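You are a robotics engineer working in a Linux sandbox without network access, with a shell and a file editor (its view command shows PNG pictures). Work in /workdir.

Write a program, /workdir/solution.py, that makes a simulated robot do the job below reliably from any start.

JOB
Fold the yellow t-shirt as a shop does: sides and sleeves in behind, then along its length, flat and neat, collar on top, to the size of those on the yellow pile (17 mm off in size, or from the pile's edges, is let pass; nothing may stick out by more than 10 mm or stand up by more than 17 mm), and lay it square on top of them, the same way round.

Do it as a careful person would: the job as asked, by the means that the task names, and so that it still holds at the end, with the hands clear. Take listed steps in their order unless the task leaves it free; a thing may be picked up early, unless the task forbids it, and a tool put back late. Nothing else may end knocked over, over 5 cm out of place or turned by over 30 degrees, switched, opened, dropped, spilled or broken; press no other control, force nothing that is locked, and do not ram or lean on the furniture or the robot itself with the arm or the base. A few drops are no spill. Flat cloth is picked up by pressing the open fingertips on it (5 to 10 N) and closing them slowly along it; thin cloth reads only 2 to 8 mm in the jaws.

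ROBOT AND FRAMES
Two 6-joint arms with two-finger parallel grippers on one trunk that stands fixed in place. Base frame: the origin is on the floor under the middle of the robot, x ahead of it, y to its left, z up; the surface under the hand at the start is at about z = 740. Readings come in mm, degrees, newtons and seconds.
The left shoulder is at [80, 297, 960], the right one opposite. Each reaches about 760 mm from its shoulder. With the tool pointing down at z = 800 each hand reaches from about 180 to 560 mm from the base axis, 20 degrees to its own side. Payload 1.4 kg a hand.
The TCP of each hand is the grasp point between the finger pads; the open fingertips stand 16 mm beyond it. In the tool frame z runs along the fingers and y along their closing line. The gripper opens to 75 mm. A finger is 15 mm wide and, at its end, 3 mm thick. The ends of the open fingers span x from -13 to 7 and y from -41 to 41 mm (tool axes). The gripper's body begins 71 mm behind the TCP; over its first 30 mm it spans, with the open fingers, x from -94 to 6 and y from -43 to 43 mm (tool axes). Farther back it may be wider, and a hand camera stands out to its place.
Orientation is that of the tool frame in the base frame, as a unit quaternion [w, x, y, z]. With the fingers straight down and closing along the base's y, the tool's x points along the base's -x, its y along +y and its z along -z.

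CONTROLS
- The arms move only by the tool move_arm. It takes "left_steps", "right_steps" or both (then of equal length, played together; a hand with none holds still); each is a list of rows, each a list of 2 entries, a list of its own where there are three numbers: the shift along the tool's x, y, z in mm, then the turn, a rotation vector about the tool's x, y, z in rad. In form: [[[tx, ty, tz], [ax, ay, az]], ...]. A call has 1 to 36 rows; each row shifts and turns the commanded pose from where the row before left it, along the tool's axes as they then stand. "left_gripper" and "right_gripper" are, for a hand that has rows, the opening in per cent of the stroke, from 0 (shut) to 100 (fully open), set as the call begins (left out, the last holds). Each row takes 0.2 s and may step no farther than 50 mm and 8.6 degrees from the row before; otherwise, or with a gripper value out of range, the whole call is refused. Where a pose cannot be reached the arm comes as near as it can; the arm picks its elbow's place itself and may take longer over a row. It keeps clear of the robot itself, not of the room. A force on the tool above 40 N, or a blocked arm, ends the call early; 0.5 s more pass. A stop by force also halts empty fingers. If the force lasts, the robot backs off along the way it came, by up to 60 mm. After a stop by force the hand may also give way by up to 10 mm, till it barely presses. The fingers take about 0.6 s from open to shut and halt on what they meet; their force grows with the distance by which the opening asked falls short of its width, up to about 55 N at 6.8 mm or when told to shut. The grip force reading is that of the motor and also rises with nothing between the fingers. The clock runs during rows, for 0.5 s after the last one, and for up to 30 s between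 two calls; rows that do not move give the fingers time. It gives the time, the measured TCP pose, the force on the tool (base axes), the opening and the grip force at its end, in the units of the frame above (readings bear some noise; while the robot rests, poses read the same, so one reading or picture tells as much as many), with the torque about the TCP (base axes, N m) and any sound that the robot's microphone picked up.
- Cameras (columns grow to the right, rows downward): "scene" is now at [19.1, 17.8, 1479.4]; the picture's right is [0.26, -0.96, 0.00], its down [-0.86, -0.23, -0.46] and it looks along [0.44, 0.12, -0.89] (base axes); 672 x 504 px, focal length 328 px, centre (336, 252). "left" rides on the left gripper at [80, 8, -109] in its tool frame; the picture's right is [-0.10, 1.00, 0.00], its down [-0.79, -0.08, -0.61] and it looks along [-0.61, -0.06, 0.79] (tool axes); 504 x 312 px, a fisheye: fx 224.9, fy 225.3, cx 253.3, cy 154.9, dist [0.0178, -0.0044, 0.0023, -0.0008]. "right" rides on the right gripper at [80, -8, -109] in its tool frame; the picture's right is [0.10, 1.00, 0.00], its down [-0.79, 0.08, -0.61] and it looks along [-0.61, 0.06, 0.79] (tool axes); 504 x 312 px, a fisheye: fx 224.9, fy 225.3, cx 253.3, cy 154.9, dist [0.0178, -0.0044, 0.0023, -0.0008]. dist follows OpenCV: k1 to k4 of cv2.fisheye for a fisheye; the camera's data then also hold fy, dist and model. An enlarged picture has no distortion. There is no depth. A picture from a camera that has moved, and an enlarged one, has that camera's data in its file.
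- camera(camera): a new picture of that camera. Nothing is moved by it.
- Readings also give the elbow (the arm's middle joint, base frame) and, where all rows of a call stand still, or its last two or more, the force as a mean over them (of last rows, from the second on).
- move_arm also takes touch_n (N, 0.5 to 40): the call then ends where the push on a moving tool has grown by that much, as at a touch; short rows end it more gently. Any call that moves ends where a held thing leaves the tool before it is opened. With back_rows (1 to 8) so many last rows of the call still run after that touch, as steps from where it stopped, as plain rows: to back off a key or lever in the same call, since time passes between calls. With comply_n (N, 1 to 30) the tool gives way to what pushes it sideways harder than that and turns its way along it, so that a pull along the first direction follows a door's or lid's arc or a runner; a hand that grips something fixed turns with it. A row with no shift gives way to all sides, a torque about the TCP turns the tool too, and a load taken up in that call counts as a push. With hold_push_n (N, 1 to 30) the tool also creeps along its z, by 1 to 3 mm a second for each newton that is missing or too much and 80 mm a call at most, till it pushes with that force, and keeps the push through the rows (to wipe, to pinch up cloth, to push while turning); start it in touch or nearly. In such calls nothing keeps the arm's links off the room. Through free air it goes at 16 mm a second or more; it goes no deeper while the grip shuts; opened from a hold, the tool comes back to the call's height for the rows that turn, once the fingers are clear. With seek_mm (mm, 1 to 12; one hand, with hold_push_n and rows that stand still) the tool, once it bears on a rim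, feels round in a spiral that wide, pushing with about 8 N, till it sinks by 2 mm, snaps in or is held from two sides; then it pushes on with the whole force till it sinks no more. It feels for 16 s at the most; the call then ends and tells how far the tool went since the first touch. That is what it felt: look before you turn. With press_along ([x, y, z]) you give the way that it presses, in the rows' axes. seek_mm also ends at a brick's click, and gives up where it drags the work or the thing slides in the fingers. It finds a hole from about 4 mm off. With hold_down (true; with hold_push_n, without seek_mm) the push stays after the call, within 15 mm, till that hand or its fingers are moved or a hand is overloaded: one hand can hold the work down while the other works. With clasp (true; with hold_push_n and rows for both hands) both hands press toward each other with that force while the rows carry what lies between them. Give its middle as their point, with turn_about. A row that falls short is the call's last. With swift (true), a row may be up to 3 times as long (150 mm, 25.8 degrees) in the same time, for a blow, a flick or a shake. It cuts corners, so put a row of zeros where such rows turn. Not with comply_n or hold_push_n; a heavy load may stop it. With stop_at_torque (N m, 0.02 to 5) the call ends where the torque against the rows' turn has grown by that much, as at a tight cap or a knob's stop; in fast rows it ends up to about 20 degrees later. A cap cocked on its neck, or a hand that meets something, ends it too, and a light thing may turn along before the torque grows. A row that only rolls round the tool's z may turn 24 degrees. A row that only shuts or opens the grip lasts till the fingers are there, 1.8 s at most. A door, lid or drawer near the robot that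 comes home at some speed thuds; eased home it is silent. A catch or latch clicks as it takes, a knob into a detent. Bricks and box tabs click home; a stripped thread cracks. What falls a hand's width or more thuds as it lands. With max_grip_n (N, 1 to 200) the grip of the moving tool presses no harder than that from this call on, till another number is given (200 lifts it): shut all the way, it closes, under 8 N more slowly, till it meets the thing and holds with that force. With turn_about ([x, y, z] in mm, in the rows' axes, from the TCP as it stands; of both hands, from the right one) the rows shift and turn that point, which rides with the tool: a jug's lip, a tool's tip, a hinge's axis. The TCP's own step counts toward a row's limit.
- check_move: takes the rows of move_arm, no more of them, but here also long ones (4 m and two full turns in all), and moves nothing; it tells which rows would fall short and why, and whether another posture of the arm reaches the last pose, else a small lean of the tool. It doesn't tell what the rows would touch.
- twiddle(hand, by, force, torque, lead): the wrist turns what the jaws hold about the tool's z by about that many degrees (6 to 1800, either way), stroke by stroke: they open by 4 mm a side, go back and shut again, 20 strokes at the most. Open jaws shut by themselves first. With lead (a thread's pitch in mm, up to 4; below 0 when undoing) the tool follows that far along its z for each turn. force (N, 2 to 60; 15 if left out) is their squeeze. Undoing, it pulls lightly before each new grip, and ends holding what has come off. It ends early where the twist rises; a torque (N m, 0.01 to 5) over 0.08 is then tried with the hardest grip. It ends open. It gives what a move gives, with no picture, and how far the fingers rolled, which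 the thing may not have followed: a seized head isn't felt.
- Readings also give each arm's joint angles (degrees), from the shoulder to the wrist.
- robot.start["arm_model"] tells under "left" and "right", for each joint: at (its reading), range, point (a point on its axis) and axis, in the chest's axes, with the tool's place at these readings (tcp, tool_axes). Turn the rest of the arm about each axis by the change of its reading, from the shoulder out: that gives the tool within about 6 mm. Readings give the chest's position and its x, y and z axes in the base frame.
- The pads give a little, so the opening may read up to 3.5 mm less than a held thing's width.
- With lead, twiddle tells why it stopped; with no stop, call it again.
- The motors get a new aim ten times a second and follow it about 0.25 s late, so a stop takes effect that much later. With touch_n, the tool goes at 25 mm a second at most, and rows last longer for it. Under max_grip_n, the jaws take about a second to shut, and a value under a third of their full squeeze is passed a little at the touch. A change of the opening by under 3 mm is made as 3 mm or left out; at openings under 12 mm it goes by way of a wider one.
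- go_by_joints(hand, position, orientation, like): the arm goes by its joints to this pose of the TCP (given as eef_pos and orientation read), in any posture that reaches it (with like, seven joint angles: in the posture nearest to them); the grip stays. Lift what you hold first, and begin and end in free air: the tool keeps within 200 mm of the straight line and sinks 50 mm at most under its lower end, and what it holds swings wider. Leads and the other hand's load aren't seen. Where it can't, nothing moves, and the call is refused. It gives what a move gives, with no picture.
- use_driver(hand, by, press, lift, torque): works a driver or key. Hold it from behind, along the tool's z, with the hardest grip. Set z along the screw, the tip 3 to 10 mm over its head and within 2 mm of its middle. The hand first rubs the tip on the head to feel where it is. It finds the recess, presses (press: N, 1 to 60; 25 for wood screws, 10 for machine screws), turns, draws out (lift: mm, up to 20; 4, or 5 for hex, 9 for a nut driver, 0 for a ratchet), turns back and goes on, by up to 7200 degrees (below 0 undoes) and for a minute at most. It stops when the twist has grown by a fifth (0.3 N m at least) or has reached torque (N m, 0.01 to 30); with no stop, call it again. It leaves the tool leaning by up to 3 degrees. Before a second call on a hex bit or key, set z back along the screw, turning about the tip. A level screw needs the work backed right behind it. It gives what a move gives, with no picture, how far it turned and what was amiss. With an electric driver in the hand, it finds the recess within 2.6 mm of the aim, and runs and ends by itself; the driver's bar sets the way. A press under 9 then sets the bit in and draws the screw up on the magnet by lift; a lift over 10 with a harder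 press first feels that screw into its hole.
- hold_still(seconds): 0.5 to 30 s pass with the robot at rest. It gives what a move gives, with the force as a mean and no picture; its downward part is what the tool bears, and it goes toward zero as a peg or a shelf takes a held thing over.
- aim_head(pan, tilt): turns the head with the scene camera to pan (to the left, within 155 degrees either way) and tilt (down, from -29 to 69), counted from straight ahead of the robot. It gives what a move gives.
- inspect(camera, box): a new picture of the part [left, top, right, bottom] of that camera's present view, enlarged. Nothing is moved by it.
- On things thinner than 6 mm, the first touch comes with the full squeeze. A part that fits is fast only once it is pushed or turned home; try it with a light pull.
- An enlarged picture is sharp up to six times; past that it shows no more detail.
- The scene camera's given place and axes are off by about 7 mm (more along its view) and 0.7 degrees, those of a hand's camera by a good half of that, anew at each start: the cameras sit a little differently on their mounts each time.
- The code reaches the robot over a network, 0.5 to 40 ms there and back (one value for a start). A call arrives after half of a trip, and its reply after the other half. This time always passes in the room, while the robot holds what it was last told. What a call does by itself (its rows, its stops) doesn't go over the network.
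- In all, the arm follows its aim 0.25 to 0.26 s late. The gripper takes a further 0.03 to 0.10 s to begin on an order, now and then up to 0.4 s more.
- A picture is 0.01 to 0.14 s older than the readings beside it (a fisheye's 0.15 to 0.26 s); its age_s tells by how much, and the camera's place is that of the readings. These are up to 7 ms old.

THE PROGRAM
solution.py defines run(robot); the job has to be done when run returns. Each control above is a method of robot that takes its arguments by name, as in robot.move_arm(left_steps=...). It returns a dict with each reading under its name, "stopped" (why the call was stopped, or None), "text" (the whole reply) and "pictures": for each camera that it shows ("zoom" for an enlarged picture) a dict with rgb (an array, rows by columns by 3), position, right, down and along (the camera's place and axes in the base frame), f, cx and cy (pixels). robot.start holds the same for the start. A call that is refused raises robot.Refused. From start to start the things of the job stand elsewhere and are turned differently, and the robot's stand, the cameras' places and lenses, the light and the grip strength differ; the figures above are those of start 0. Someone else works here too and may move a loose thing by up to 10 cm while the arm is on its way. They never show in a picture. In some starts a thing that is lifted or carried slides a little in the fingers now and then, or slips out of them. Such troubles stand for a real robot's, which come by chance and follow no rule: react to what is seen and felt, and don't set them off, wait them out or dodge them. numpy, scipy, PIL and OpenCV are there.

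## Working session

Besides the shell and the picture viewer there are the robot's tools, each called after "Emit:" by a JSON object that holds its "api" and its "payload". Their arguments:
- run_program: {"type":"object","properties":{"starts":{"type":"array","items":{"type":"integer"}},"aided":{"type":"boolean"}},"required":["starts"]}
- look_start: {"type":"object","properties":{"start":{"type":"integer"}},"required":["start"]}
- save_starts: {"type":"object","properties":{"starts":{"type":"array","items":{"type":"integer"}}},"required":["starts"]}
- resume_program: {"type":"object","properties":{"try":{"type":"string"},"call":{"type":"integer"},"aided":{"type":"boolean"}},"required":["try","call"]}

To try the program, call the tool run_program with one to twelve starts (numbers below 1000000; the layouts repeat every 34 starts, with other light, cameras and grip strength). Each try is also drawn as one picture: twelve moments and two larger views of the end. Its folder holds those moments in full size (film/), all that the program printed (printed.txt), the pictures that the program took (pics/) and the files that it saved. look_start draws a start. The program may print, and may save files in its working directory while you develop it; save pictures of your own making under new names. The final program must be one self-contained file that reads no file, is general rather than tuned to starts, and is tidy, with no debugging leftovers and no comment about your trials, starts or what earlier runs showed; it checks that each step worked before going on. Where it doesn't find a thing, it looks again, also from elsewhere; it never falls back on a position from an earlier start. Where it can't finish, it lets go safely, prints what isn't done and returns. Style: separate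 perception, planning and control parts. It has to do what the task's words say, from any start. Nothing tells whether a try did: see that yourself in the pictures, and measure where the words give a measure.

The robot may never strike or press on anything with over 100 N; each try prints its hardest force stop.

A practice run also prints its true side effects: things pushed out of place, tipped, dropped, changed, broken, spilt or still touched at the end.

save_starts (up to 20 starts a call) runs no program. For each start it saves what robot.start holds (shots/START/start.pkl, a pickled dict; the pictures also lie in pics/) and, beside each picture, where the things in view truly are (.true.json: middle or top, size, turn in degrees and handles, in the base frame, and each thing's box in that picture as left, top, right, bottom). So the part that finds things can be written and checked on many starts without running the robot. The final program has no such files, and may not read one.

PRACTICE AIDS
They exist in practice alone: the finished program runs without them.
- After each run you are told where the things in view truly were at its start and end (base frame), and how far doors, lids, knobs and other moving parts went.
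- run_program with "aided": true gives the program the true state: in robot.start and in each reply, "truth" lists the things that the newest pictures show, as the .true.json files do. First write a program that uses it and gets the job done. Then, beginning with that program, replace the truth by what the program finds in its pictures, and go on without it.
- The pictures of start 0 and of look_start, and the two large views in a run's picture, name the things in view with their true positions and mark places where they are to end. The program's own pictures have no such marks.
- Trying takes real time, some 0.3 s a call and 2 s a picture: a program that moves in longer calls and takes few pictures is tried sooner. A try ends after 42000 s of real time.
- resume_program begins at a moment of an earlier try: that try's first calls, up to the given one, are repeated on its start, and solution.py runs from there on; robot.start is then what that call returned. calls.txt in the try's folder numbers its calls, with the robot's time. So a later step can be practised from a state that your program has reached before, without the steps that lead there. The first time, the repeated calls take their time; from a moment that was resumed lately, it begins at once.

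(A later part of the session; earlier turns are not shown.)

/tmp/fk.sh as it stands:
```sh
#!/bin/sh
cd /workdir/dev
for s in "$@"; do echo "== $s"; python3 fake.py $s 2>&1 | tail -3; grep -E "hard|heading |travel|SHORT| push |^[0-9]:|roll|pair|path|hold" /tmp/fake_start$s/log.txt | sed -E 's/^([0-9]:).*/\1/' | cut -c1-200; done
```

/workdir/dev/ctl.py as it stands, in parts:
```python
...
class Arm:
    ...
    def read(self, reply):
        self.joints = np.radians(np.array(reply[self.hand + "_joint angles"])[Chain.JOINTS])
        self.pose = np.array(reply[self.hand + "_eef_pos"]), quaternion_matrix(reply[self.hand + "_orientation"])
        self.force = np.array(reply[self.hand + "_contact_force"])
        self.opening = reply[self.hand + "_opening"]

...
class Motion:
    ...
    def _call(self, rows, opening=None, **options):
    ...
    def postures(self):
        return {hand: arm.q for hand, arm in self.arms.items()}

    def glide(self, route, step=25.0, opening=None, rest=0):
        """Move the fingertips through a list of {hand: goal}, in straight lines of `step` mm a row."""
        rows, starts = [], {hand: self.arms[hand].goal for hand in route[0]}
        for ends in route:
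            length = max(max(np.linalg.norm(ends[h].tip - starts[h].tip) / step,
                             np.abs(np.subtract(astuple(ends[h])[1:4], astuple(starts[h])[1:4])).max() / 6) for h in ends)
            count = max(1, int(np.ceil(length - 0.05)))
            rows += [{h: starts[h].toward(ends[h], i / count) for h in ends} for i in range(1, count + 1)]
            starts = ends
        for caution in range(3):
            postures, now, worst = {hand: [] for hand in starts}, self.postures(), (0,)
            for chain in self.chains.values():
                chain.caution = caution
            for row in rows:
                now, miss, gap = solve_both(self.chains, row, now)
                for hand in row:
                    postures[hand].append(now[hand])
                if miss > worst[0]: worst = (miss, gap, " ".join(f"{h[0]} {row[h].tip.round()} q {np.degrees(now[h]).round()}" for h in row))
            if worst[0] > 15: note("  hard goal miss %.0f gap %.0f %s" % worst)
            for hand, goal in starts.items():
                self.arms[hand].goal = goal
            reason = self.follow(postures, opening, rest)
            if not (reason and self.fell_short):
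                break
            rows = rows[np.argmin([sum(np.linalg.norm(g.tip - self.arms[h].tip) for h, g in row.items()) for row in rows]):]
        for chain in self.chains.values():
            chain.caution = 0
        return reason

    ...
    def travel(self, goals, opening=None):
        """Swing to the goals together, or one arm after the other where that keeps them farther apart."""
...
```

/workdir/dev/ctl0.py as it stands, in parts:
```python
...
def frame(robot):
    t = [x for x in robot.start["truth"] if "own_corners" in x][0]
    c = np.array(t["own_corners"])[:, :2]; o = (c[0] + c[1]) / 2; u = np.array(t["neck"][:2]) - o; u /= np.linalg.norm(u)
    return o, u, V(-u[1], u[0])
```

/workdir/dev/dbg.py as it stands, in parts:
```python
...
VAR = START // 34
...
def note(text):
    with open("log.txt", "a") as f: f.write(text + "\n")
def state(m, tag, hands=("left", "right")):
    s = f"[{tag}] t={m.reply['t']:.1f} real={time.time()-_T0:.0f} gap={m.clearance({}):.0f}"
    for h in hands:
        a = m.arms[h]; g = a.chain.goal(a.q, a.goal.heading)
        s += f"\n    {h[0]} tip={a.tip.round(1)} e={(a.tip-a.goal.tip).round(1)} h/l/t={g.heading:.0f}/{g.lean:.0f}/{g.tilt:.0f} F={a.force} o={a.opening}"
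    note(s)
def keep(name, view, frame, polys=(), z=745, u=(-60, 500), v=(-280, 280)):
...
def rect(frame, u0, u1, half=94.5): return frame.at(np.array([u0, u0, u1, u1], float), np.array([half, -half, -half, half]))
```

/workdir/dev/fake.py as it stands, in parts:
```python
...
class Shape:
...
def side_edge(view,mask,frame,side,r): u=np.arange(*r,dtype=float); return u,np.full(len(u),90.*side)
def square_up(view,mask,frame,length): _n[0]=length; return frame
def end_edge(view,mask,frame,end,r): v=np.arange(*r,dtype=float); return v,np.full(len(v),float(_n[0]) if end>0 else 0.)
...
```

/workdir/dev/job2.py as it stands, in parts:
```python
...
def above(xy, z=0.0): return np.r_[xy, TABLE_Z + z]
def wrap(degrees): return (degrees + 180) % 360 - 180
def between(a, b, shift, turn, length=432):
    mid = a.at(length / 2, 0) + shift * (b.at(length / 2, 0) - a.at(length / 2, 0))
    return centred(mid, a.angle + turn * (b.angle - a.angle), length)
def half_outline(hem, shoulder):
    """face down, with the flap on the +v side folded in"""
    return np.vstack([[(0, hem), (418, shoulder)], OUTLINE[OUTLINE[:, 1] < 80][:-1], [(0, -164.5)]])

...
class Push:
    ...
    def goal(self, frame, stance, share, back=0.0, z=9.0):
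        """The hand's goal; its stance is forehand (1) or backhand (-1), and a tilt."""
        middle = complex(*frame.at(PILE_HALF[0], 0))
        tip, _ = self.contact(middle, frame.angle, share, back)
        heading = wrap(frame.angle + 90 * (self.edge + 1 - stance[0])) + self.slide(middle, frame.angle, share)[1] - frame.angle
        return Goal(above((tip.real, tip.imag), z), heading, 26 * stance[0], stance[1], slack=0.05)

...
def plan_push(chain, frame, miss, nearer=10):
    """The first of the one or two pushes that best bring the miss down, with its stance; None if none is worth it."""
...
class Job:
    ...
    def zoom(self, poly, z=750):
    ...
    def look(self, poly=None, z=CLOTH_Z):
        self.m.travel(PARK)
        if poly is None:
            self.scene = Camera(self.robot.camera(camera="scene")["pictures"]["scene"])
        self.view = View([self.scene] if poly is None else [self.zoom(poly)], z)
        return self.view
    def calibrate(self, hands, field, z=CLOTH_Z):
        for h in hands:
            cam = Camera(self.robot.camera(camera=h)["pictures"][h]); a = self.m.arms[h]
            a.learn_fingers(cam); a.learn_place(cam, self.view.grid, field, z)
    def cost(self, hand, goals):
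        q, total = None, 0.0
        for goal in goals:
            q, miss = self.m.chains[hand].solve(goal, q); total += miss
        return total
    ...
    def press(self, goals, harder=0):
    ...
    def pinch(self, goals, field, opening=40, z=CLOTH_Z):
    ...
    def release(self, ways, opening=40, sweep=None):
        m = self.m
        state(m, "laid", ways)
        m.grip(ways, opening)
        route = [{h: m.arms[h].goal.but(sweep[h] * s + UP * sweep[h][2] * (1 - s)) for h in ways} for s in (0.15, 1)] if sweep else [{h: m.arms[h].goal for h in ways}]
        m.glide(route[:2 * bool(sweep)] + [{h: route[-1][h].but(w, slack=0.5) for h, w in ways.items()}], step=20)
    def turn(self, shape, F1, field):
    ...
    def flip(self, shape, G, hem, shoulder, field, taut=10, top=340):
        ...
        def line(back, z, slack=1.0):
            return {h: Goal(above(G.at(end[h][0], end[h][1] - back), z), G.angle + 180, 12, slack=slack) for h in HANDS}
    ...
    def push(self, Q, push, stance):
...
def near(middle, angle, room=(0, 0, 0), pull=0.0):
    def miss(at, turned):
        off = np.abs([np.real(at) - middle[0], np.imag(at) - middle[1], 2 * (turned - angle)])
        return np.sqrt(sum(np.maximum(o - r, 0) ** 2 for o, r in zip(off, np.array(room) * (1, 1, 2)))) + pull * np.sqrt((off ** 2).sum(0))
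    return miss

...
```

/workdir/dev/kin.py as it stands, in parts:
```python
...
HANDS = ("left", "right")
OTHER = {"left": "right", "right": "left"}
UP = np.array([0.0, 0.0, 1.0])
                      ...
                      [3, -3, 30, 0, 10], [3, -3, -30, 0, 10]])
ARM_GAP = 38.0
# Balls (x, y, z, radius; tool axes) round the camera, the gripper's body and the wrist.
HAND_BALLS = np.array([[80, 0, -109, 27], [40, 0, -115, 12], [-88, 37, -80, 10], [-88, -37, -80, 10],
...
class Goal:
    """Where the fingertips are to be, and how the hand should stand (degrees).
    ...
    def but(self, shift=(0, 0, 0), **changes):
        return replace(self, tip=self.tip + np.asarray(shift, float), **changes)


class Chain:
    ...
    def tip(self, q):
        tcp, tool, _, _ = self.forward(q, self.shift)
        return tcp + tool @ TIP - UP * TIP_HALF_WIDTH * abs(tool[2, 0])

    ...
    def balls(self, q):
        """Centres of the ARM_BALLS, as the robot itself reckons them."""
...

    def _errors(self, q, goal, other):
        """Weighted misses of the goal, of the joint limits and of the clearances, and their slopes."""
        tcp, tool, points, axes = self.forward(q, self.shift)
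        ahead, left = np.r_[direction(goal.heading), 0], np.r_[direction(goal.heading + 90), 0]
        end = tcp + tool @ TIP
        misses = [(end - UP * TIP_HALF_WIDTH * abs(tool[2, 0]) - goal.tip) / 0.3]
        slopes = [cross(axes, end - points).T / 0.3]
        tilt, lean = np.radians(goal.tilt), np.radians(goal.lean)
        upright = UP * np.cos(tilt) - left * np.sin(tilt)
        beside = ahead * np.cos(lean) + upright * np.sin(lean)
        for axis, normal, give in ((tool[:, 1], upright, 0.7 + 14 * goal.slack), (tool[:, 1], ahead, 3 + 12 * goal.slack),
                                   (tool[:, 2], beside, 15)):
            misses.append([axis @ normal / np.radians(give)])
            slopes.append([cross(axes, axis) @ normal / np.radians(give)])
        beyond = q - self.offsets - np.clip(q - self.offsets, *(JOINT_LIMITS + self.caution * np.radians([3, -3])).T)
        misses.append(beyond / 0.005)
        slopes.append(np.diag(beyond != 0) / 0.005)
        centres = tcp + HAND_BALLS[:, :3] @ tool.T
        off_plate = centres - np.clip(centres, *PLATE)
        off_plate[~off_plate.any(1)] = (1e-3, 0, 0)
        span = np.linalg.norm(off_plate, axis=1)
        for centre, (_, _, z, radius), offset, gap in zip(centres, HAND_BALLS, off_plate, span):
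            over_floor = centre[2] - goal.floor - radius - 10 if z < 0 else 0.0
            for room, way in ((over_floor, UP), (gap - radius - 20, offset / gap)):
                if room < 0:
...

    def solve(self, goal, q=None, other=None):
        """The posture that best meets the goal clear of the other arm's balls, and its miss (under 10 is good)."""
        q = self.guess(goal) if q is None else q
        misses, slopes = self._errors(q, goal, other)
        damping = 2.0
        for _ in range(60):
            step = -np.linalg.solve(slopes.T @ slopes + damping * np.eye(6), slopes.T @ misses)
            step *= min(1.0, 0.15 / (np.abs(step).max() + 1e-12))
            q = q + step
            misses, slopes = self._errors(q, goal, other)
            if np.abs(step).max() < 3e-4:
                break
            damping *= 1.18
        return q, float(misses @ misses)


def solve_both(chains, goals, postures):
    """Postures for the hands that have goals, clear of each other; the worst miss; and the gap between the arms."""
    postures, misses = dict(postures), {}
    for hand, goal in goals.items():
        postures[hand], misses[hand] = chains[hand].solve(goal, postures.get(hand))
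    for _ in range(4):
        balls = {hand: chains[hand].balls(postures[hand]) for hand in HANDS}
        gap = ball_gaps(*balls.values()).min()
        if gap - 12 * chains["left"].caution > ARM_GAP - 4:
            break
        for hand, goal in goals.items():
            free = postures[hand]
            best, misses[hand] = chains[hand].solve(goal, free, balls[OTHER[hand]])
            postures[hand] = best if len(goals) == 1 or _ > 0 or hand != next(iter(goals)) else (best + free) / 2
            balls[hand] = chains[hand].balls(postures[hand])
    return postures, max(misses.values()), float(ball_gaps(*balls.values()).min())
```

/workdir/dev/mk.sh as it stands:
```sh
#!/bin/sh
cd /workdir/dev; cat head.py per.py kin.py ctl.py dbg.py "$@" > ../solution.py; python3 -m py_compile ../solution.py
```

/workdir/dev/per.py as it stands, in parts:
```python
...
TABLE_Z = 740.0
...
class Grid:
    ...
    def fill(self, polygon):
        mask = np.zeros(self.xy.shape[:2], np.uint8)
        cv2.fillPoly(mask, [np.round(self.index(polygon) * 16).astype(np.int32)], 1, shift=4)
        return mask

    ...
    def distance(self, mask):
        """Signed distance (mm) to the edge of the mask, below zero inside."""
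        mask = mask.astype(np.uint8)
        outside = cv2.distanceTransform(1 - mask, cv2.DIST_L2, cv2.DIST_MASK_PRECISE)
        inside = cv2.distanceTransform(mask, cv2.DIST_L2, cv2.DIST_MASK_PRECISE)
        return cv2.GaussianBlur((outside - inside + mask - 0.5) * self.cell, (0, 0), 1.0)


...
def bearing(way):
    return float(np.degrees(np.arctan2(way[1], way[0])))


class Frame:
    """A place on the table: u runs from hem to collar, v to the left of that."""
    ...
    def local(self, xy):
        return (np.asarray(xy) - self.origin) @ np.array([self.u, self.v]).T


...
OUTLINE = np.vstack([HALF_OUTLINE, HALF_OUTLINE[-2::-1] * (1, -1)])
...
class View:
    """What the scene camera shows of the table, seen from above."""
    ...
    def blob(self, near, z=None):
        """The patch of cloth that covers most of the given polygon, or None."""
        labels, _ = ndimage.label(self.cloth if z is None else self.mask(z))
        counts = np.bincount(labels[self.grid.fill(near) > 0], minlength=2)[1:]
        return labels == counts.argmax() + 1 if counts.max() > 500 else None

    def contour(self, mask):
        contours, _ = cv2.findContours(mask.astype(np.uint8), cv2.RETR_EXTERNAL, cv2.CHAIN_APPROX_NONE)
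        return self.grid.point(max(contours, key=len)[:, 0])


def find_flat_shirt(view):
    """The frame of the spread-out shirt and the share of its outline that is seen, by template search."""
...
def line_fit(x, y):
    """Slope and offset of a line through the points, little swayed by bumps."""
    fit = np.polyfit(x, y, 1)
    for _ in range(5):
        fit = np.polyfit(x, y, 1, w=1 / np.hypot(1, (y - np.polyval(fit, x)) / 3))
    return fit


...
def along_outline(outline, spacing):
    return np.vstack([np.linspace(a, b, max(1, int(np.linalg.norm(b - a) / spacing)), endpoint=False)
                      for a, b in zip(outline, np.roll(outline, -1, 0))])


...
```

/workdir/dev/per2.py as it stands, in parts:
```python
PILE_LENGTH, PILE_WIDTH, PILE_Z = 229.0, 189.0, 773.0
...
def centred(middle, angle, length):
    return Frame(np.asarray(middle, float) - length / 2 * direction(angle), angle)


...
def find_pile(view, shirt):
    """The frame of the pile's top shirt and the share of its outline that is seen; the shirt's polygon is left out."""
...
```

```bash
cd /workdir/dev; cat > job5.py <<'E'

SIDE = {"left": 1, "right": -1}
class Job5(Job):
    def fold_over(self, shape, line, field, high, opening=42, inside=28):
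        """line: two points on the fold line"""
        m = self.m; F = shape.frame
        L = Frame(line[0], bearing(line[1] - line[0]))
        rim = {"left": (16, -164.5), "right": (322, -251)}
        held = {h: L.local(shape.at(*rim[h]) + F.v * inside) for h in HANDS}
        g = {h: Goal(above(L.at(held[h][0], held[h][1] - opening / 2), 2), F.angle + 180, 8) for h in HANDS}
        self.pinch(g, field, opening)
        note(f"  held {held} got { {h: L.local(m.arms[h].tip[:2]) for h in g} }")
        ends = {"left": 24, "right": high}
        def arc(share):
            goals = {}
            for h in HANDS:
                r = -held[h][1]; a = share * (np.pi - np.arcsin((ends[h] - 18) / r))
                z = ends[h] if share == 1 else max(8 + 10 * share + (0.8 + 0.2 * share ** 3) * r * np.sin(a), ends[h] + 5 if share > 0.5 else 0)
                goals[h] = replace(g[h], tip=above(L.at(held[h][0], -r * np.cos(a) - 3 * share - opening / 2 * (1 - share) ** 3), z), slack=.4)
            return goals
        m.glide([arc(s) for s in (0.14, 0.32, 0.52, 0.72, 0.88, 1)], step=22)
        state(m, "laid")
        m._call({h: [[[0, 0, 0], [0, 0, 0]]] for h in HANDS}, None, left_gripper=66, right_gripper=90)
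        m.glide([{h: m.arms[h].goal.but(np.r_[F.v * 12, 50], slack=0.5) for h in HANDS}], step=20)
    def turn_strip(self, S, T, field):
        m = self.m
        frames = [between(S, T, s, s) for s in np.linspace(0, 1, 7)]
        def way(heading, uv, lean):
            return [Goal(above(F.at(*uv), 12 if i else 2), heading + F.angle - S.angle, lean, slack=0.6 if i else 0) for i, F in enumerate(frames)]
        chosen = {"left": way(wrap(S.angle + 100), (105, 0), 8), "right": way(wrap(S.angle + 180), (396, 0), 8)}
        note(f"  turn costs { {h: round(self.cost(h, w)) for h, w in chosen.items()} }")
        self.pinch({h: w[0] for h, w in chosen.items()}, field, 30, 746)
        ways = {h: way(w[0].heading, S.local(m.arms[h].tip[:2]) + (-5 * SIDE[h], 0), w[0].lean) for h, w in chosen.items()}
        m.glide([{h: w[0].but(UP * 10) for h, w in ways.items()}] + [{h: w[i] for h, w in ways.items()} for i in range(1, len(frames))], step=25)
        self.release({h: UP * 55 for h in ways}, 44)
    def fold_length(self, S, end, corners, field, high, length=225, inside=32, opening=44):
        m = self.m
        g = {h: Goal(above(S.at(corners[h][0] - inside + opening / 2, corners[h][1]), 2), wrap(S.angle + 90 * SIDE[h]), 25, slack=0.02, floor=TABLE_Z + 36) for h in HANDS}
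        self.pinch(g, field, opening, 746)
        note(f"  corners {corners} got { {h: S.local(m.arms[h].tip[:2]) for h in g} }")
        held = np.mean([corners[h][0] for h in g]) - inside
        def pair(F, u, z, spread=4, slack=0.3):
            return {h: replace(g[h], tip=above(F.at(u + corners[h][0] - inside - held, corners[h][1] - SIDE[h] * spread), z), slack=slack) for h in HANDS}
        back = held + (S.at(held, 0)[0] - 208) / -S.u[0]
        m.glide([pair(S, held + 24, 30, 1), pair(S, (held + 24 + back) / 2, 105), pair(S, back, 170)], step=22)
        state(m, "towed")
        tow = back - held + 95
        guess = Frame(S.at(tow, 0), S.angle)
        view = View([self.zoom(rect(guess, -90, 260, 160))], 746)
        keep("t", view, guess, u=(-90, 300), v=(-160, 160))
        mask = view.blob(rect(guess, 0, 90, 70))
        H = guess
        if mask is not None:
            hem = np.median(end_edge(view, mask, guess, -1, (-60, 60))[1])
            sides = [np.median(side_edge(view, mask, guess, s, (hem + 15, hem + 70))[1]) for s in (1, -1)]
            note(f"  hem at {hem} sides {sides}")
            if abs(hem) < 60: H = Frame(guess.at(hem, np.mean(sides) if abs(sides[0] - sides[1] - 176) < 25 else 0), S.angle)
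        fold = end - length; r = held - fold
        last = np.sqrt(r ** 2 - (high - 25) ** 2)
        m.glide([pair(H, fold + 40, 170), pair(H, fold - 40, 165), pair(H, fold - 0.62 * r, max(125, high + 30)), pair(H, fold - 0.9 * last, max(80, high + 12)), pair(H, fold - last, high)], step=22)
        self.zoom(rect(H, -60, 300, 180))
        self.release({h: np.r_[-S.u * 10 - S.v * SIDE[h] * 12, 45] for h in g}, 68)
        return Frame(H.at(fold, 0), wrap(S.angle + 180))
    def carry(self, K, length, at, edges, Q, field, land, pitch, opening=48, inside=12):
        m = self.m
        g = {h: Goal(above(K.at(at, edges[h] - SIDE[h] * inside), 2), K.angle, 12) for h in HANDS}
        self.pinch(g, field, opening, 752)
        got = {h: K.local(m.arms[h].tip[:2]) for h in g}; note(f"  got {got} edges {edges} at {at}")
        span = {h: SIDE[h] * edges[h] - inside - opening / 2 + 6 for h in g}
        def pair(F, u, z, lean=0, slack=0.6, share=1.0):
            return {h: Goal(above(F.at(u, (1 - share) * got[h][1] + share * SIDE[h] * span[h]), z), F.angle, 12 + lean, slack=slack, floor=TABLE_Z + 36) for h in HANDS}
        T = centred(Q.at(108, 0), Q.angle, length); up = PILE_Z - TABLE_Z
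        top = at + up + 25
        m.glide([pair(K, at - 4, 40, 0.2 * pitch, share=0.5), pair(K, 0.72 * at, 0.7 * at, 0.7 * pitch), pair(K, 0.4 * at, at + 10, pitch), pair(K, 0.4 * at, top, pitch)], step=25)
        state(m, "hung"); self.zoom(rect(K, -100, 300, 200), 850)
        m.glide([pair(T, land, top, pitch)], step=25)
        state(m, "over"); self.zoom(rect(T, -100, 300, 200), 850)
        m.glide([pair(T, land, up + at - 5, pitch), pair(T, land + 0.45 * (at - land), up + 0.78 * at, 0.8 * pitch)], step=20)
        self.zoom(rect(T, -100, 300, 200), 820)
        m.glide([pair(T, at - 20, up + 0.42 * at, 0.4 * pitch), pair(T, at - 2, up + 32, 0), pair(T, at, up + 18, 0, 0.4)], step=20)
        self.zoom(rect(T, -100, 300, 200), 790)
        self.release({h: np.r_[T.v * SIDE[h] * 12, 55] for h in HANDS}, opening + 12)
E
cat > p12.py <<'E'

def run(robot):
    J = Job5(robot); m = J.m
    view = J.look(); F, share = find_flat_shirt(view)
    home, share = find_pile(view, F.at(*OUTLINE.T)); Q = home
    def shape_of(F, outline, name):
        view = J.look(rect(F, -60, 500, 300)); mask = view.blob(rect(F, 0, 400)) & (view.grid.fill(rect(Q, -20, 235, 112)) == 0)
        s = Shape(view.contour(mask), F, outline)
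        note(f"{name}: shift {F.local(s.frame.origin)} {s.frame.angle - F.angle:.1f} share {s.share:.2f} strain {s.strain:.1f}")
        keep(name, view, s.frame, [s.at(*along_outline(outline, 10).T)])
        return s, mask, view.grid.distance(mask)
    def measure(F, length, z, name):
        view = J.look(rect(F, -60, length + 60, 200), z); mask = view.blob(rect(F, 0, length - 30)) & (view.grid.fill(rect(Q, -20, 235, 112)) == 0)
        S = square_up(view, mask, F, length)
        (ul, vl), (ur, vr) = side_edge(view, mask, S, 1, (10, length - 35)), side_edge(view, mask, S, -1, (10, length - 35))
        ev, eu = end_edge(view, mask, S, 1, (-85, 85)); end = np.percentile(eu, 95); k = len(vl) // 9
        note(f"{name}: at {S.origin} {S.angle:.1f} shift {F.local(S.origin)} {S.angle - F.angle:.1f} left {vl[::k]} right {vr[::k]} end {end:.0f} {eu[::17]}")
        keep(name, view, S, [rect(S, 0, length)], z=z, u=(-40, 460), v=(-150, 150))
        return S, end, {"left": (ul, vl), "right": (ur, vr), "end": (ev, eu)}, view.grid.distance(mask)
    def pile(Q, other):
        J.look(rect(Q, -120, 350, 220))
        Q, share = find_pile(J.view, other); note(f"PILE {Q.at(108, 0)} {Q.angle:.1f} share {share:.2f}"); return Q
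    high2, high3 = [32, 50, 70][VAR % 3], [48, 72][VAR % 2]
    land, pitch, below = [20, 45, 70][VAR // 2 % 3], [0, 25][VAR // 6 % 2], [48, 62][VAR // 3 % 2]
    note(f"VARIANT high2 {high2} high3 {high3} land {land} pitch {pitch} below {below}")
    s, mask, field = shape_of(F, OUTLINE, "0")
    T = centred((490, 165), -88, 432)
    J.turn(s, T, field)
    s, mask, field = shape_of(T, OUTLINE, "1")
    hem, shoulder = 87, 97
    G = centred((478, 125), -92, 432)
    J.flip(s, G, hem, shoulder, field, taut=16)
    s, mask, field = shape_of(G, half_outline(hem, shoulder), "2")
    F = s.frame
    u, v = side_edge(J.view, mask, F, 1, (10, 400)); line = line_fit(u, v); note(f"  far edge {v[::43]}")
    J.fold_over(s, [F.at(u, np.polyval(line, u) - w) for u, w in ((0, 175), (400, 188))], field, high2)
    S, end, edges, field = measure(F, 430, 746, "3")
    S = Frame(S.origin, wrap(S.angle))
    T = centred((458, 78), -168, 432)
    J.turn_strip(S, T, field)
    S, end, edges, field = measure(T, 430, 746, "4")
    corners = {}
    for h, name in (("left", "right"), ("right", "left")):
        v = np.median(edges[name][1][-35:-5]) + 16 * SIDE[h]; corners[h] = (float(np.interp(v, *edges["end"])), float(v))
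    K = J.fold_length(S, end, corners, field, high3)
    K, end, edges, field = measure(K, 225, 754, "5")
    packet = rect(K, 0, 225, 100)
    home = Q = pile(Q, packet)
    for attempt in range(3):
        plan = plan_push(m.chains["right"], Q, near((385, -285), 14, (35, 20, 12), 0.1))
        if plan is None: break
        Q = pile(J.push(Q, *plan), packet)
    at = end - below
    J.carry(K, end, at, {h: float(np.interp(at, *edges[h])) for h in HANDS}, Q, field, land, pitch)
    view = J.look(rect(Q, -100, 330, 200), 790)
    keep("6", view, Q, [rect(Q, -6, 223)], z=792, u=(-90, 310), v=(-150, 150))
    miss = near(home.at(108, 0), home.angle)
    for attempt in range(2):
        plan = plan_push(m.chains["right"], Q, miss, 60)
        if plan is None: break
        Q = J.push(Q, *plan)
        view = J.look(rect(Q, -100, 330, 200), 790)
        keep("7", view, Q, [rect(Q, -6, 223)], z=792, u=(-90, 310), v=(-150, 150))
    state(m, "end")
E
./mk.sh per2.py job2.py job5.py p12.py; /tmp/fk.sh 0 43 91; cat /tmp/fake_start0/log.txt | grep -A2 -E "^\[(laid|towed|hung|over)" | cut -c1-150
```

```text
== 0
t 176.79999999999995
0:
  hold left (30, 135) heading -20.0
  hold right (362, -165) heading 40.0
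1:
2:
3:
4:
  hard goal miss 57 gap 38 l [204. 104. 878.] q [39. 33. 96. 81. 69. -5.] r [236. -49. 878.] q [ 47.  -1. 127.  36.  66. -51.]
5:
  push 1 64 30 stance -1 0 from [ 360.9 -372.2] 20.0 to 348-310j 2.8
  push 3 64 -30 stance -1 -0 from [ 348.3 -309.7] 2.8 to 361-372j 20.0
== 43
t 150.6
0:
  hold left (30, 135) heading 59.99999999999999
  hold right (362, -165) heading 40.0
1:
2:
3:
4:
  hard goal miss 57 gap 38 l [204. 104. 878.] q [39. 33. 96. 81. 69. -5.] r [236. -49. 878.] q [ 47.  -1. 127.  36.  66. -51.]
5:
== 91
t 171.8
0:
  hold left (30, 135) heading 80.0
  hold right (362, -165) heading 40.0
1:
2:
3:
4:
  hard goal miss 57 gap 36 l [216. 106. 845.] q [42. 42. 91. 81. 76. -4.] r [248. -46. 845.] q [ 35.  -2. 146.   3.  48. -44.]
5:
  push 1 31 -40 stance -1 0 from [ 356.5 -329.2] 2.0 to 352-299j 13.1
  push 3 31 40 stance 1 0 from [ 352.4 -298.5] 13.1 to 357-329j 2.0
[laid] t=18.7 real=1 gap=154
    l tip=[618.9 355.6 750. ] e=[-0. -0. -0.] h/l/t=-105/0/5 F=[-0.3  0.2 -1.3] o=2.5
    r tip=[330.4  13.  750. ] e=[ 0.3 -0.2  0. ] h/l/t=-44/20/0 F=[ 0.5 -1.   0.4] o=2.5
--
[laid] t=42.2 real=2 gap=188
    l tip=[568.1 311.8 754. ] e=[ 0.  -0.2  0. ] h/l/t=88/12/-0 F=[-0.3  0.2 -1.3] o=2.5
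    r tip=[565.3 -72.3 754. ] e=[-0. -0. -0.] h/l/t=87/17/-3 F=[ 0.5 -1.   0.4] o=2.5
--
[laid] t=62.6 real=2 gap=113
    l tip=[446.8 323.5 764. ] e=[-0.1  0.5  0. ] h/l/t=88/8/0 F=[-0.3  0.2 -1.3] o=2.5
    r tip=[502.    9.9 772. ] e=[-0. -0. -0.] h/l/t=88/14/-1 F=[ 0.5 -1.   0.4] o=2.5
--
[laid] t=83.2 real=3 gap=38
    l tip=[571.3 102.1 752. ] e=[ 0.1 -0.  -0. ] h/l/t=-68/15/2 F=[-0.3  0.2 -1.3] o=2.5
    r tip=[277.1  39.5 752. ] e=[ 0. -0. -0.] h/l/t=12/-5/3 F=[ 0.5 -1.   0.4] o=2.5
--
[towed] t=104.8 real=4 gap=43
    l tip=[191.8 101.2 910. ] e=[ 0. -0. -0.] h/l/t=-78/25/0 F=[-0.3  0.2 -1.3] o=2.5
    r tip=[224.2 -51.4 910. ] e=[ 0. -0.  0.] h/l/t=102/25/-0 F=[ 0.5 -1.   0.4] o=2.5
--
[laid] t=108.9 real=4 gap=43
    l tip=[475.1 161.4 788. ] e=[-0.  0.  0.] h/l/t=-78/25/0 F=[-0.3  0.2 -1.3] o=2.5
    r tip=[507.6   8.6 788. ] e=[ 0.1 -0.2 -0. ] h/l/t=102/25/-0 F=[ 0.5 -1.   0.4] o=2.5
--
[hung] t=140.8 real=6 gap=37
    l tip=[358.3 118.4 970. ] e=[-2.4 -0.2 -5. ] h/l/t=18/1/-10 F=[-0.3  0.2 -1.3] o=2.5
    r tip=[385.2   1.7 974.7] e=[-0.4  0.4 -0.3] h/l/t=21/28/9 F=[ 0.5 -1.   0.4] o=2.5
--
[over] t=145.3 real=6 gap=36
    l tip=[ 253.  -254.3  975. ] e=[-0.  0. -0.] h/l/t=-9/37/-18 F=[-0.3  0.2 -1.3] o=2.5
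    r tip=[ 258.8 -374.2  975. ] e=[ 0. -0. -0.] h/l/t=3/12/-0 F=[ 0.5 -1.   0.4] o=2.5
--
[laid] t=149.5 real=7 gap=38
    l tip=[ 409.8 -246.8  790.9] e=[ 0.1 -0.2 -0.1] h/l/t=-9/50/-6 F=[-0.3  0.2 -1.3] o=2.5
    r tip=[ 415.6 -366.4  791. ] e=[-0.   0.1  0. ] h/l/t=2/9/1 F=[ 0.5 -1.   0.4] o=2.5
```

```bash
cd /workdir/dev; python - <<'E'
import re
k=open('kin.py').read()
k=k.replace('''    def _errors(self, q, goal, other):''','''    def _errors(self, q, goal, other, before):''')
k=k.replace('''        misses.append(beyond / 0.005)
''','''        if before is not None:
            beyond += q - np.clip(q, before - JOINT_STEP, before + JOINT_STEP)
        misses.append(beyond / 0.005)
''')
k=k.replace('''def solve(self, goal, q=None, other=None):
        """The posture that best meets the goal clear of the other arm's balls, and its miss (under 10 is good)."""''','''def solve(self, goal, q=None, other=None, before=None):
        """The posture that best meets the goal, and its miss (under 10 is good).

        It keeps clear of the other arm's balls, and within one row's step of the posture before.
        """''')
k=k.replace("self._errors(q, goal, other)","self._errors(q, goal, other, before)")
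k=k.replace("ARM_GAP = 38.0","ARM_GAP = 38.0\nJOINT_STEP = 0.25")
k=k.replace('''def solve_both(chains, goals, postures):''','''def solve_both(chains, goals, postures, steady=False):''')
k=k.replace('''    postures, misses = dict(postures), {}
''','''    before, postures, misses = postures if steady else {}, dict(postures), {}
''')
k=k.replace("chains[hand].solve(goal, postures.get(hand))","chains[hand].solve(goal, postures.get(hand), None, before.get(hand))")
k=k.replace("chains[hand].solve(goal, free, balls[OTHER[hand]])","chains[hand].solve(goal, free, balls[OTHER[hand]], before.get(hand))")
open('kin.py','w').write(k)
c=open('ctl.py').read()
c=c.replace("now, miss, gap = solve_both(self.chains, row, now)","now, miss, gap = solve_both(self.chains, row, now, steady=True)")
open('ctl.py','w').write(c)
j=open('job5.py').read()
j=j.replace("back = held + (S.at(held, 0)[0] - 208) / -S.u[0]","back = held + (min(S.at(held, corners[h][1])[0] for h in g) - 205) / -S.u[0]")
j=j.replace("pair(S, (held + 24 + back) / 2, 105), pair(S, back, 170)","pair(S, 0.65 * (held + 24) + 0.35 * back, 115), pair(S, back, 175)")
j=j.replace('''def carry(self, K, length, at, edges, Q, field, land, pitch, opening=48, inside=12):
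        m = self.m
        g = {h: Goal(above(K.at(at, edges[h] - SIDE[h] * inside), 2), K.angle, 12) for h in HANDS}
        self.pinch(g, field, opening, 752)
''','''def carry(self, K, length, at, edges, Q, field, land, pitch, scoop, opening=50, inside=10):
        m = self.m
        g = {h: Goal(above(K.at(at, edges[h] - SIDE[h] * inside), 5), K.angle, 12, -10 * SIDE[h]) for h in HANDS}
        m.travel({h: x.but(UP * 75) for h, x in g.items()}, opening)
        self.calibrate(g, field, 752)
        m.glide([{h: x.but(UP * 40) for h, x in g.items()}], step=15)
        self.press(g)
        m.glide([{h: m.arms[h].goal.but(np.r_[-K.v * SIDE[h] * scoop, 0]) for h in g}], step=scoop / 4, opening=0, rest=3)
        state(m, "shut")
''')
j=j.replace("span = {h: SIDE[h] * edges[h] - inside - opening / 2 + 6 for h in g}","span = {h: SIDE[h] * edges[h] - inside - min(scoop + 4, opening / 2 - 7) for h in g}")
j=j.replace("F.angle, 12 + lean, slack=slack, floor","F.angle, 12 + lean, -SIDE[h] * (10 + 10 * share), slack=slack, floor")
open('job5.py','w').write(j)
p=open('p12.py').read()
p=p.replace('''[48, 62][VAR // 3 % 2]
''','''[48, 62][VAR // 3 % 2]; scoop = [18, 18, 8, 8][VAR % 4]
''').replace("below {below}","below {below} scoop {scoop}").replace("land, pitch)\n","land, pitch, scoop)\n")
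open('p12.py','w').write(p)
E
./mk.sh per2.py job2.py job5.py p12.py; /tmp/fk.sh 0 43 91 120 157 196 209 251 302 308 351 390 | grep -v "^[0-9]:" ; cat /tmp/fake_start0/log.txt | grep -A2 -E "^\[(laid|towed|hung|over|shut)" | cut -c1-150 | tail -22
```

```text
== 0
t 174.59999999999997
  hold left (30, 135) heading -20.0
  hold right (362, -165) heading 40.0
  hard goal miss 24 gap 38 l [220. 107. 875.] q [ 41.   8. 117.  56.  72. -22.] r [252. -45. 875.] q [ 45.   2. 124.  37.  65. -54.]
  push 1 64 30 stance -1 0 from [ 360.9 -372.2] 20.0 to 348-310j 2.8
  push 3 64 -30 stance -1 -0 from [ 348.3 -309.7] 2.8 to 361-372j 20.0
== 43
t 145.79999999999998
  hold left (30, 135) heading 59.99999999999999
  hold right (362, -165) heading 40.0
  hard goal miss 24 gap 38 l [220. 107. 875.] q [ 41.   8. 117.  56.  72. -22.] r [252. -45. 875.] q [ 45.   2. 124.  37.  66. -54.]
== 91
t 167.4
  hold left (30, 135) heading 80.0
  hold right (362, -165) heading 40.0
  hard goal miss 25 gap 38 l [220. 107. 875.] q [ 41.   9. 117.  56.  72. -22.] r [252. -45. 875.] q [ 45.   2. 124.  37.  65. -54.]
  push 1 31 -40 stance -1 0 from [ 356.5 -329.2] 2.0 to 352-299j 13.1
  push 3 31 40 stance 1 0 from [ 352.4 -298.5] 13.1 to 357-329j 2.0
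== 120
t 142.0
  hold left (30, 135) heading -40.0
  hold right (362, -165) heading 20.0
  hard goal miss 24 gap 38 l [220. 107. 875.] q [ 41.   8. 117.  56.  72. -22.] r [252. -45. 875.] q [ 45.   2. 124.  37.  65. -54.]
== 157
t 205.39999999999998
  hold left (30, 135) heading 80.0
  hold right (362, -165) heading 40.0
  hard goal miss 24 gap 38 l [220. 107. 875.] q [ 41.   8. 117.  56.  72. -22.] r [252. -45. 875.] q [ 45.   2. 123.  37.  66. -54.]
  push 1 75 40 stance 1 -0 from [ 303.9 -422.8] -20.0 to 345-361j -46.9
  hard goal miss 23 gap 534 r [ 245. -400.  747.] q [ -49.   22.  140.   35.   54. -112.]
  hard goal miss 30 gap 533 r [ 222. -421.  796.] q [-46.  19. 127.  56.  67. -98.]
  push 1 86 -70 stance -1 0 from [ 344.8 -360.8] -46.9 to 373-283j 7.0
  push 3 86 70 stance -1 -0 from [ 373.1 -282.8] 7.0 to 345-361j -46.9
  push 3 75 -40 stance -1 -0 from [ 344.8 -360.8] -46.9 to 304-423j -20.0
== 196
t 145.79999999999998
  hold left (30, 135) heading 60.0
  hold right (362, -165) heading 40.0
  hard goal miss 24 gap 38 l [220. 107. 875.] q [ 41.   8. 117.  56.  72. -22.] r [252. -45. 875.] q [ 45.   2. 124.  37.  66. -54.]
  hard goal miss 15 gap 35 l [ 245. -284.  931.] q [70. 57. 34. 59. 95. 84.] r [ 275. -404.  931.] q [-65.  14. 122.  81.  23. -87.]
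== 209
t 181.40000000000003
  hold left (30, 135) heading 0.0
  hold right (362, -165) heading 60.0
  hard goal miss 24 gap 38 l [220. 107. 875.] q [ 41.   8. 117.  56.  72. -22.] r [252. -45. 875.] q [ 45.   2. 123.  37.  66. -54.]
  push 1 240 -10 stance -1 0 from [ 363.8 -524. ] -18.0 to 394-287j 3.5
  push 3 240 10 stance -1 -0 from [ 394.  -287.3] 3.5 to 364-524j -18.0
== 251
t 205.20000000000002
  hold left (30, 135) heading 80.0
  hold right (325, -205) heading 40.0
  hard goal miss 24 gap 38 l [220. 107. 875.] q [ 41.   8. 117.  56.  72. -22.] r [252. -45. 875.] q [ 45.   2. 123.  37.  66. -54.]
  push 1 53 50 stance -1 0 from [ 312.5 -361.8] -2.0 to 325-311j -25.7
  push 1 42 -70 stance 1 -0 from [ 325.1 -310.7] -25.7 to 334-270j 0.6
  push 3 42 70 stance -1 -0 from [ 334.2 -270. ] 0.6 to 325-311j -25.7
  push 3 53 -50 stance -1 -0 from [ 325.1 -310.7] -25.7 to 313-362j -2.0
== 302
t 204.6
  hold left (30, 135) heading -20.0
  hold right (362, -165) heading 40.0
  hard goal miss 24 gap 38 l [220. 107. 875.] q [ 41.   8. 117.  56.  72. -22.] r [252. -45. 875.] q [ 45.   2. 124.  37.  66. -54.]
  push 3 86 -60 stance -1 -0 from [ 477.9 -341.8] -20.0 to 482-425j 26.2
  push 1 144 0 stance -1 11 from [ 482.4 -425.3] 26.2 to 419-296j 26.2
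  push 3 144 0 stance 1 0 from [ 418.8 -296.1] 26.2 to 482-425j 26.2
  push 1 86 60 stance -1 0 from [ 482.4 -425.3] 26.2 to 478-342j -20.0
== 308
t 171.79999999999998
  hold left (30, 135) heading 0.0
  hold right (325, -205) heading 40.0
  hard goal miss 24 gap 38 l [220. 107. 875.] q [ 41.   8. 117.  56.  72. -22.] r [252. -45. 875.] q [ 45.   2. 124.  37.  65. -54.]
  push 1 31 -70 stance -1 0 from [ 397.7 -300.5] -13.0 to 399-270j 6.4
  push 3 31 70 stance -1 -0 from [ 399.4 -269.7] 6.4 to 398-301j -13.0
== 351
t 173.6
  hold left (30, 135) heading 60.0
  hold right (362, -165) heading 40.0
  hard goal miss 18 gap 38 l [220. 107. 875.] q [ 39.   7. 119.  55.  69. -29.] r [252. -45. 875.] q [ 45.   3. 123.  38.  67. -54.]
  push 1 144 -30 stance -1 0 from [ 402.8 -440.1] -17.0 to 397-299j 21.7
  push 3 144 30 stance 1 0 from [ 397.  -298.9] 21.7 to 403-440j -17.0
== 390
t 175.00000000000003
  hold left (30, 135) heading 59.99999999999999
  hold right (362, -165) heading 40.0
  hard goal miss 24 gap 38 l [220. 107. 875.] q [ 41.   8. 117.  56.  72. -22.] r [252. -45. 875.] q [ 45.   2. 124.  37.  66. -54.]
  push 1 208 0 stance -1 11 from [ 472.7 -477.6] 14.0 to 422-276j 14.0
  push 3 208 0 stance 1 0 from [ 422.4 -275.8] 14.0 to 473-478j 14.0
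    l tip=[204.2 103.8 915. ] e=[ 0. -0.  0.] h/l/t=-78/24/-0 F=[-0.3  0.2 -1.3] o=2.5
    r tip=[236.6 -48.8 915. ] e=[ 0. -0.  0.] h/l/t=102/25/-0 F=[ 0.5 -1.   0.4] o=2.5
--
[laid] t=106.1 real=4 gap=49
    l tip=[487.5 164.  788. ] e=[-0.  0.  0.] h/l/t=-78/25/0 F=[-0.3  0.2 -1.3] o=2.5
    r tip=[519.9  11.4 788. ] e=[-0. -0. -0.] h/l/t=101/28/-1 F=[ 0.5 -1.   0.4] o=2.5
--
[shut] t=136.5 real=5 gap=34
    l tip=[476.4 145.4 745. ] e=[-0.   0.1  0. ] h/l/t=8/26/-10 F=[-0.3  0.2 -1.3] o=2.5
    r tip=[502.4  24.  745.3] e=[ 0.1 -0.   0.3] h/l/t=9/10/11 F=[ 0.5 -1.   0.4] o=2.5
--
[hung] t=139.6 real=5 gap=54
    l tip=[372.6 123.2 975. ] e=[-0.  0.  0.] h/l/t=12/12/-20 F=[-0.3  0.2 -1.3] o=2.5
    r tip=[398.4   1.9 975. ] e=[-0. -0.  0.] h/l/t=12/12/20 F=[ 0.5 -1.   0.4] o=2.5
--
[over] t=143.5 real=6 gap=47
    l tip=[ 252.9 -252.3  975. ] e=[-0.  0. -0.] h/l/t=2/18/-27 F=[-0.3  0.2 -1.3] o=2.5
    r tip=[ 259.  -376.1  975. ] e=[0. 0. 0.] h/l/t=3/12/20 F=[ 0.5 -1.   0.4] o=2.5
--
[laid] t=147.5 real=6 gap=61
    l tip=[ 409.7 -244.6  791. ] e=[-0.   0.1 -0. ] h/l/t=1/25/-24 F=[-0.3  0.2 -1.3] o=2.5
    r tip=[ 415.7 -369.1  791. ] e=[-0.1 -0.6  0. ] h/l/t=3/12/20 F=[ 0.5 -1.   0.4] o=2.5
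```

```bash
cd /workdir/dev; python - <<'E'
j=open('job5.py').read()
j=j.replace("pair(S, 0.65 * (held + 24) + 0.35 * back, 115), pair(S, back, 175)","pair(S, held + 30, 150), pair(S, back, 185)")
j=j.replace("for h in g) - 205) / -S.u[0]","for h in g) - 215) / -S.u[0]")
j=j.replace("pair(H, fold + 40, 170)","pair(H, fold + 40, 178)")
open('job5.py','w').write(j)
E
./mk.sh per2.py job2.py job5.py p12.py; /tmp/fk.sh 0 43 196 | grep -v "^[0-9]:"
```

```text
== 0
t 174.19999999999996
  hold left (30, 135) heading -20.0
  hold right (362, -165) heading 40.0
  push 1 64 30 stance -1 0 from [ 360.9 -372.2] 20.0 to 348-310j 2.8
  push 3 64 -30 stance -1 -0 from [ 348.3 -309.7] 2.8 to 361-372j 20.0
== 43
t 145.4
  hold left (30, 135) heading 59.99999999999999
  hold right (362, -165) heading 40.0
== 196
t 145.39999999999998
  hold left (30, 135) heading 60.0
  hold right (362, -165) heading 40.0
  hard goal miss 15 gap 35 l [ 245. -284.  931.] q [70. 57. 34. 59. 95. 84.] r [ 275. -404.  931.] q [-65.  14. 122.  81.  23. -88.]
```

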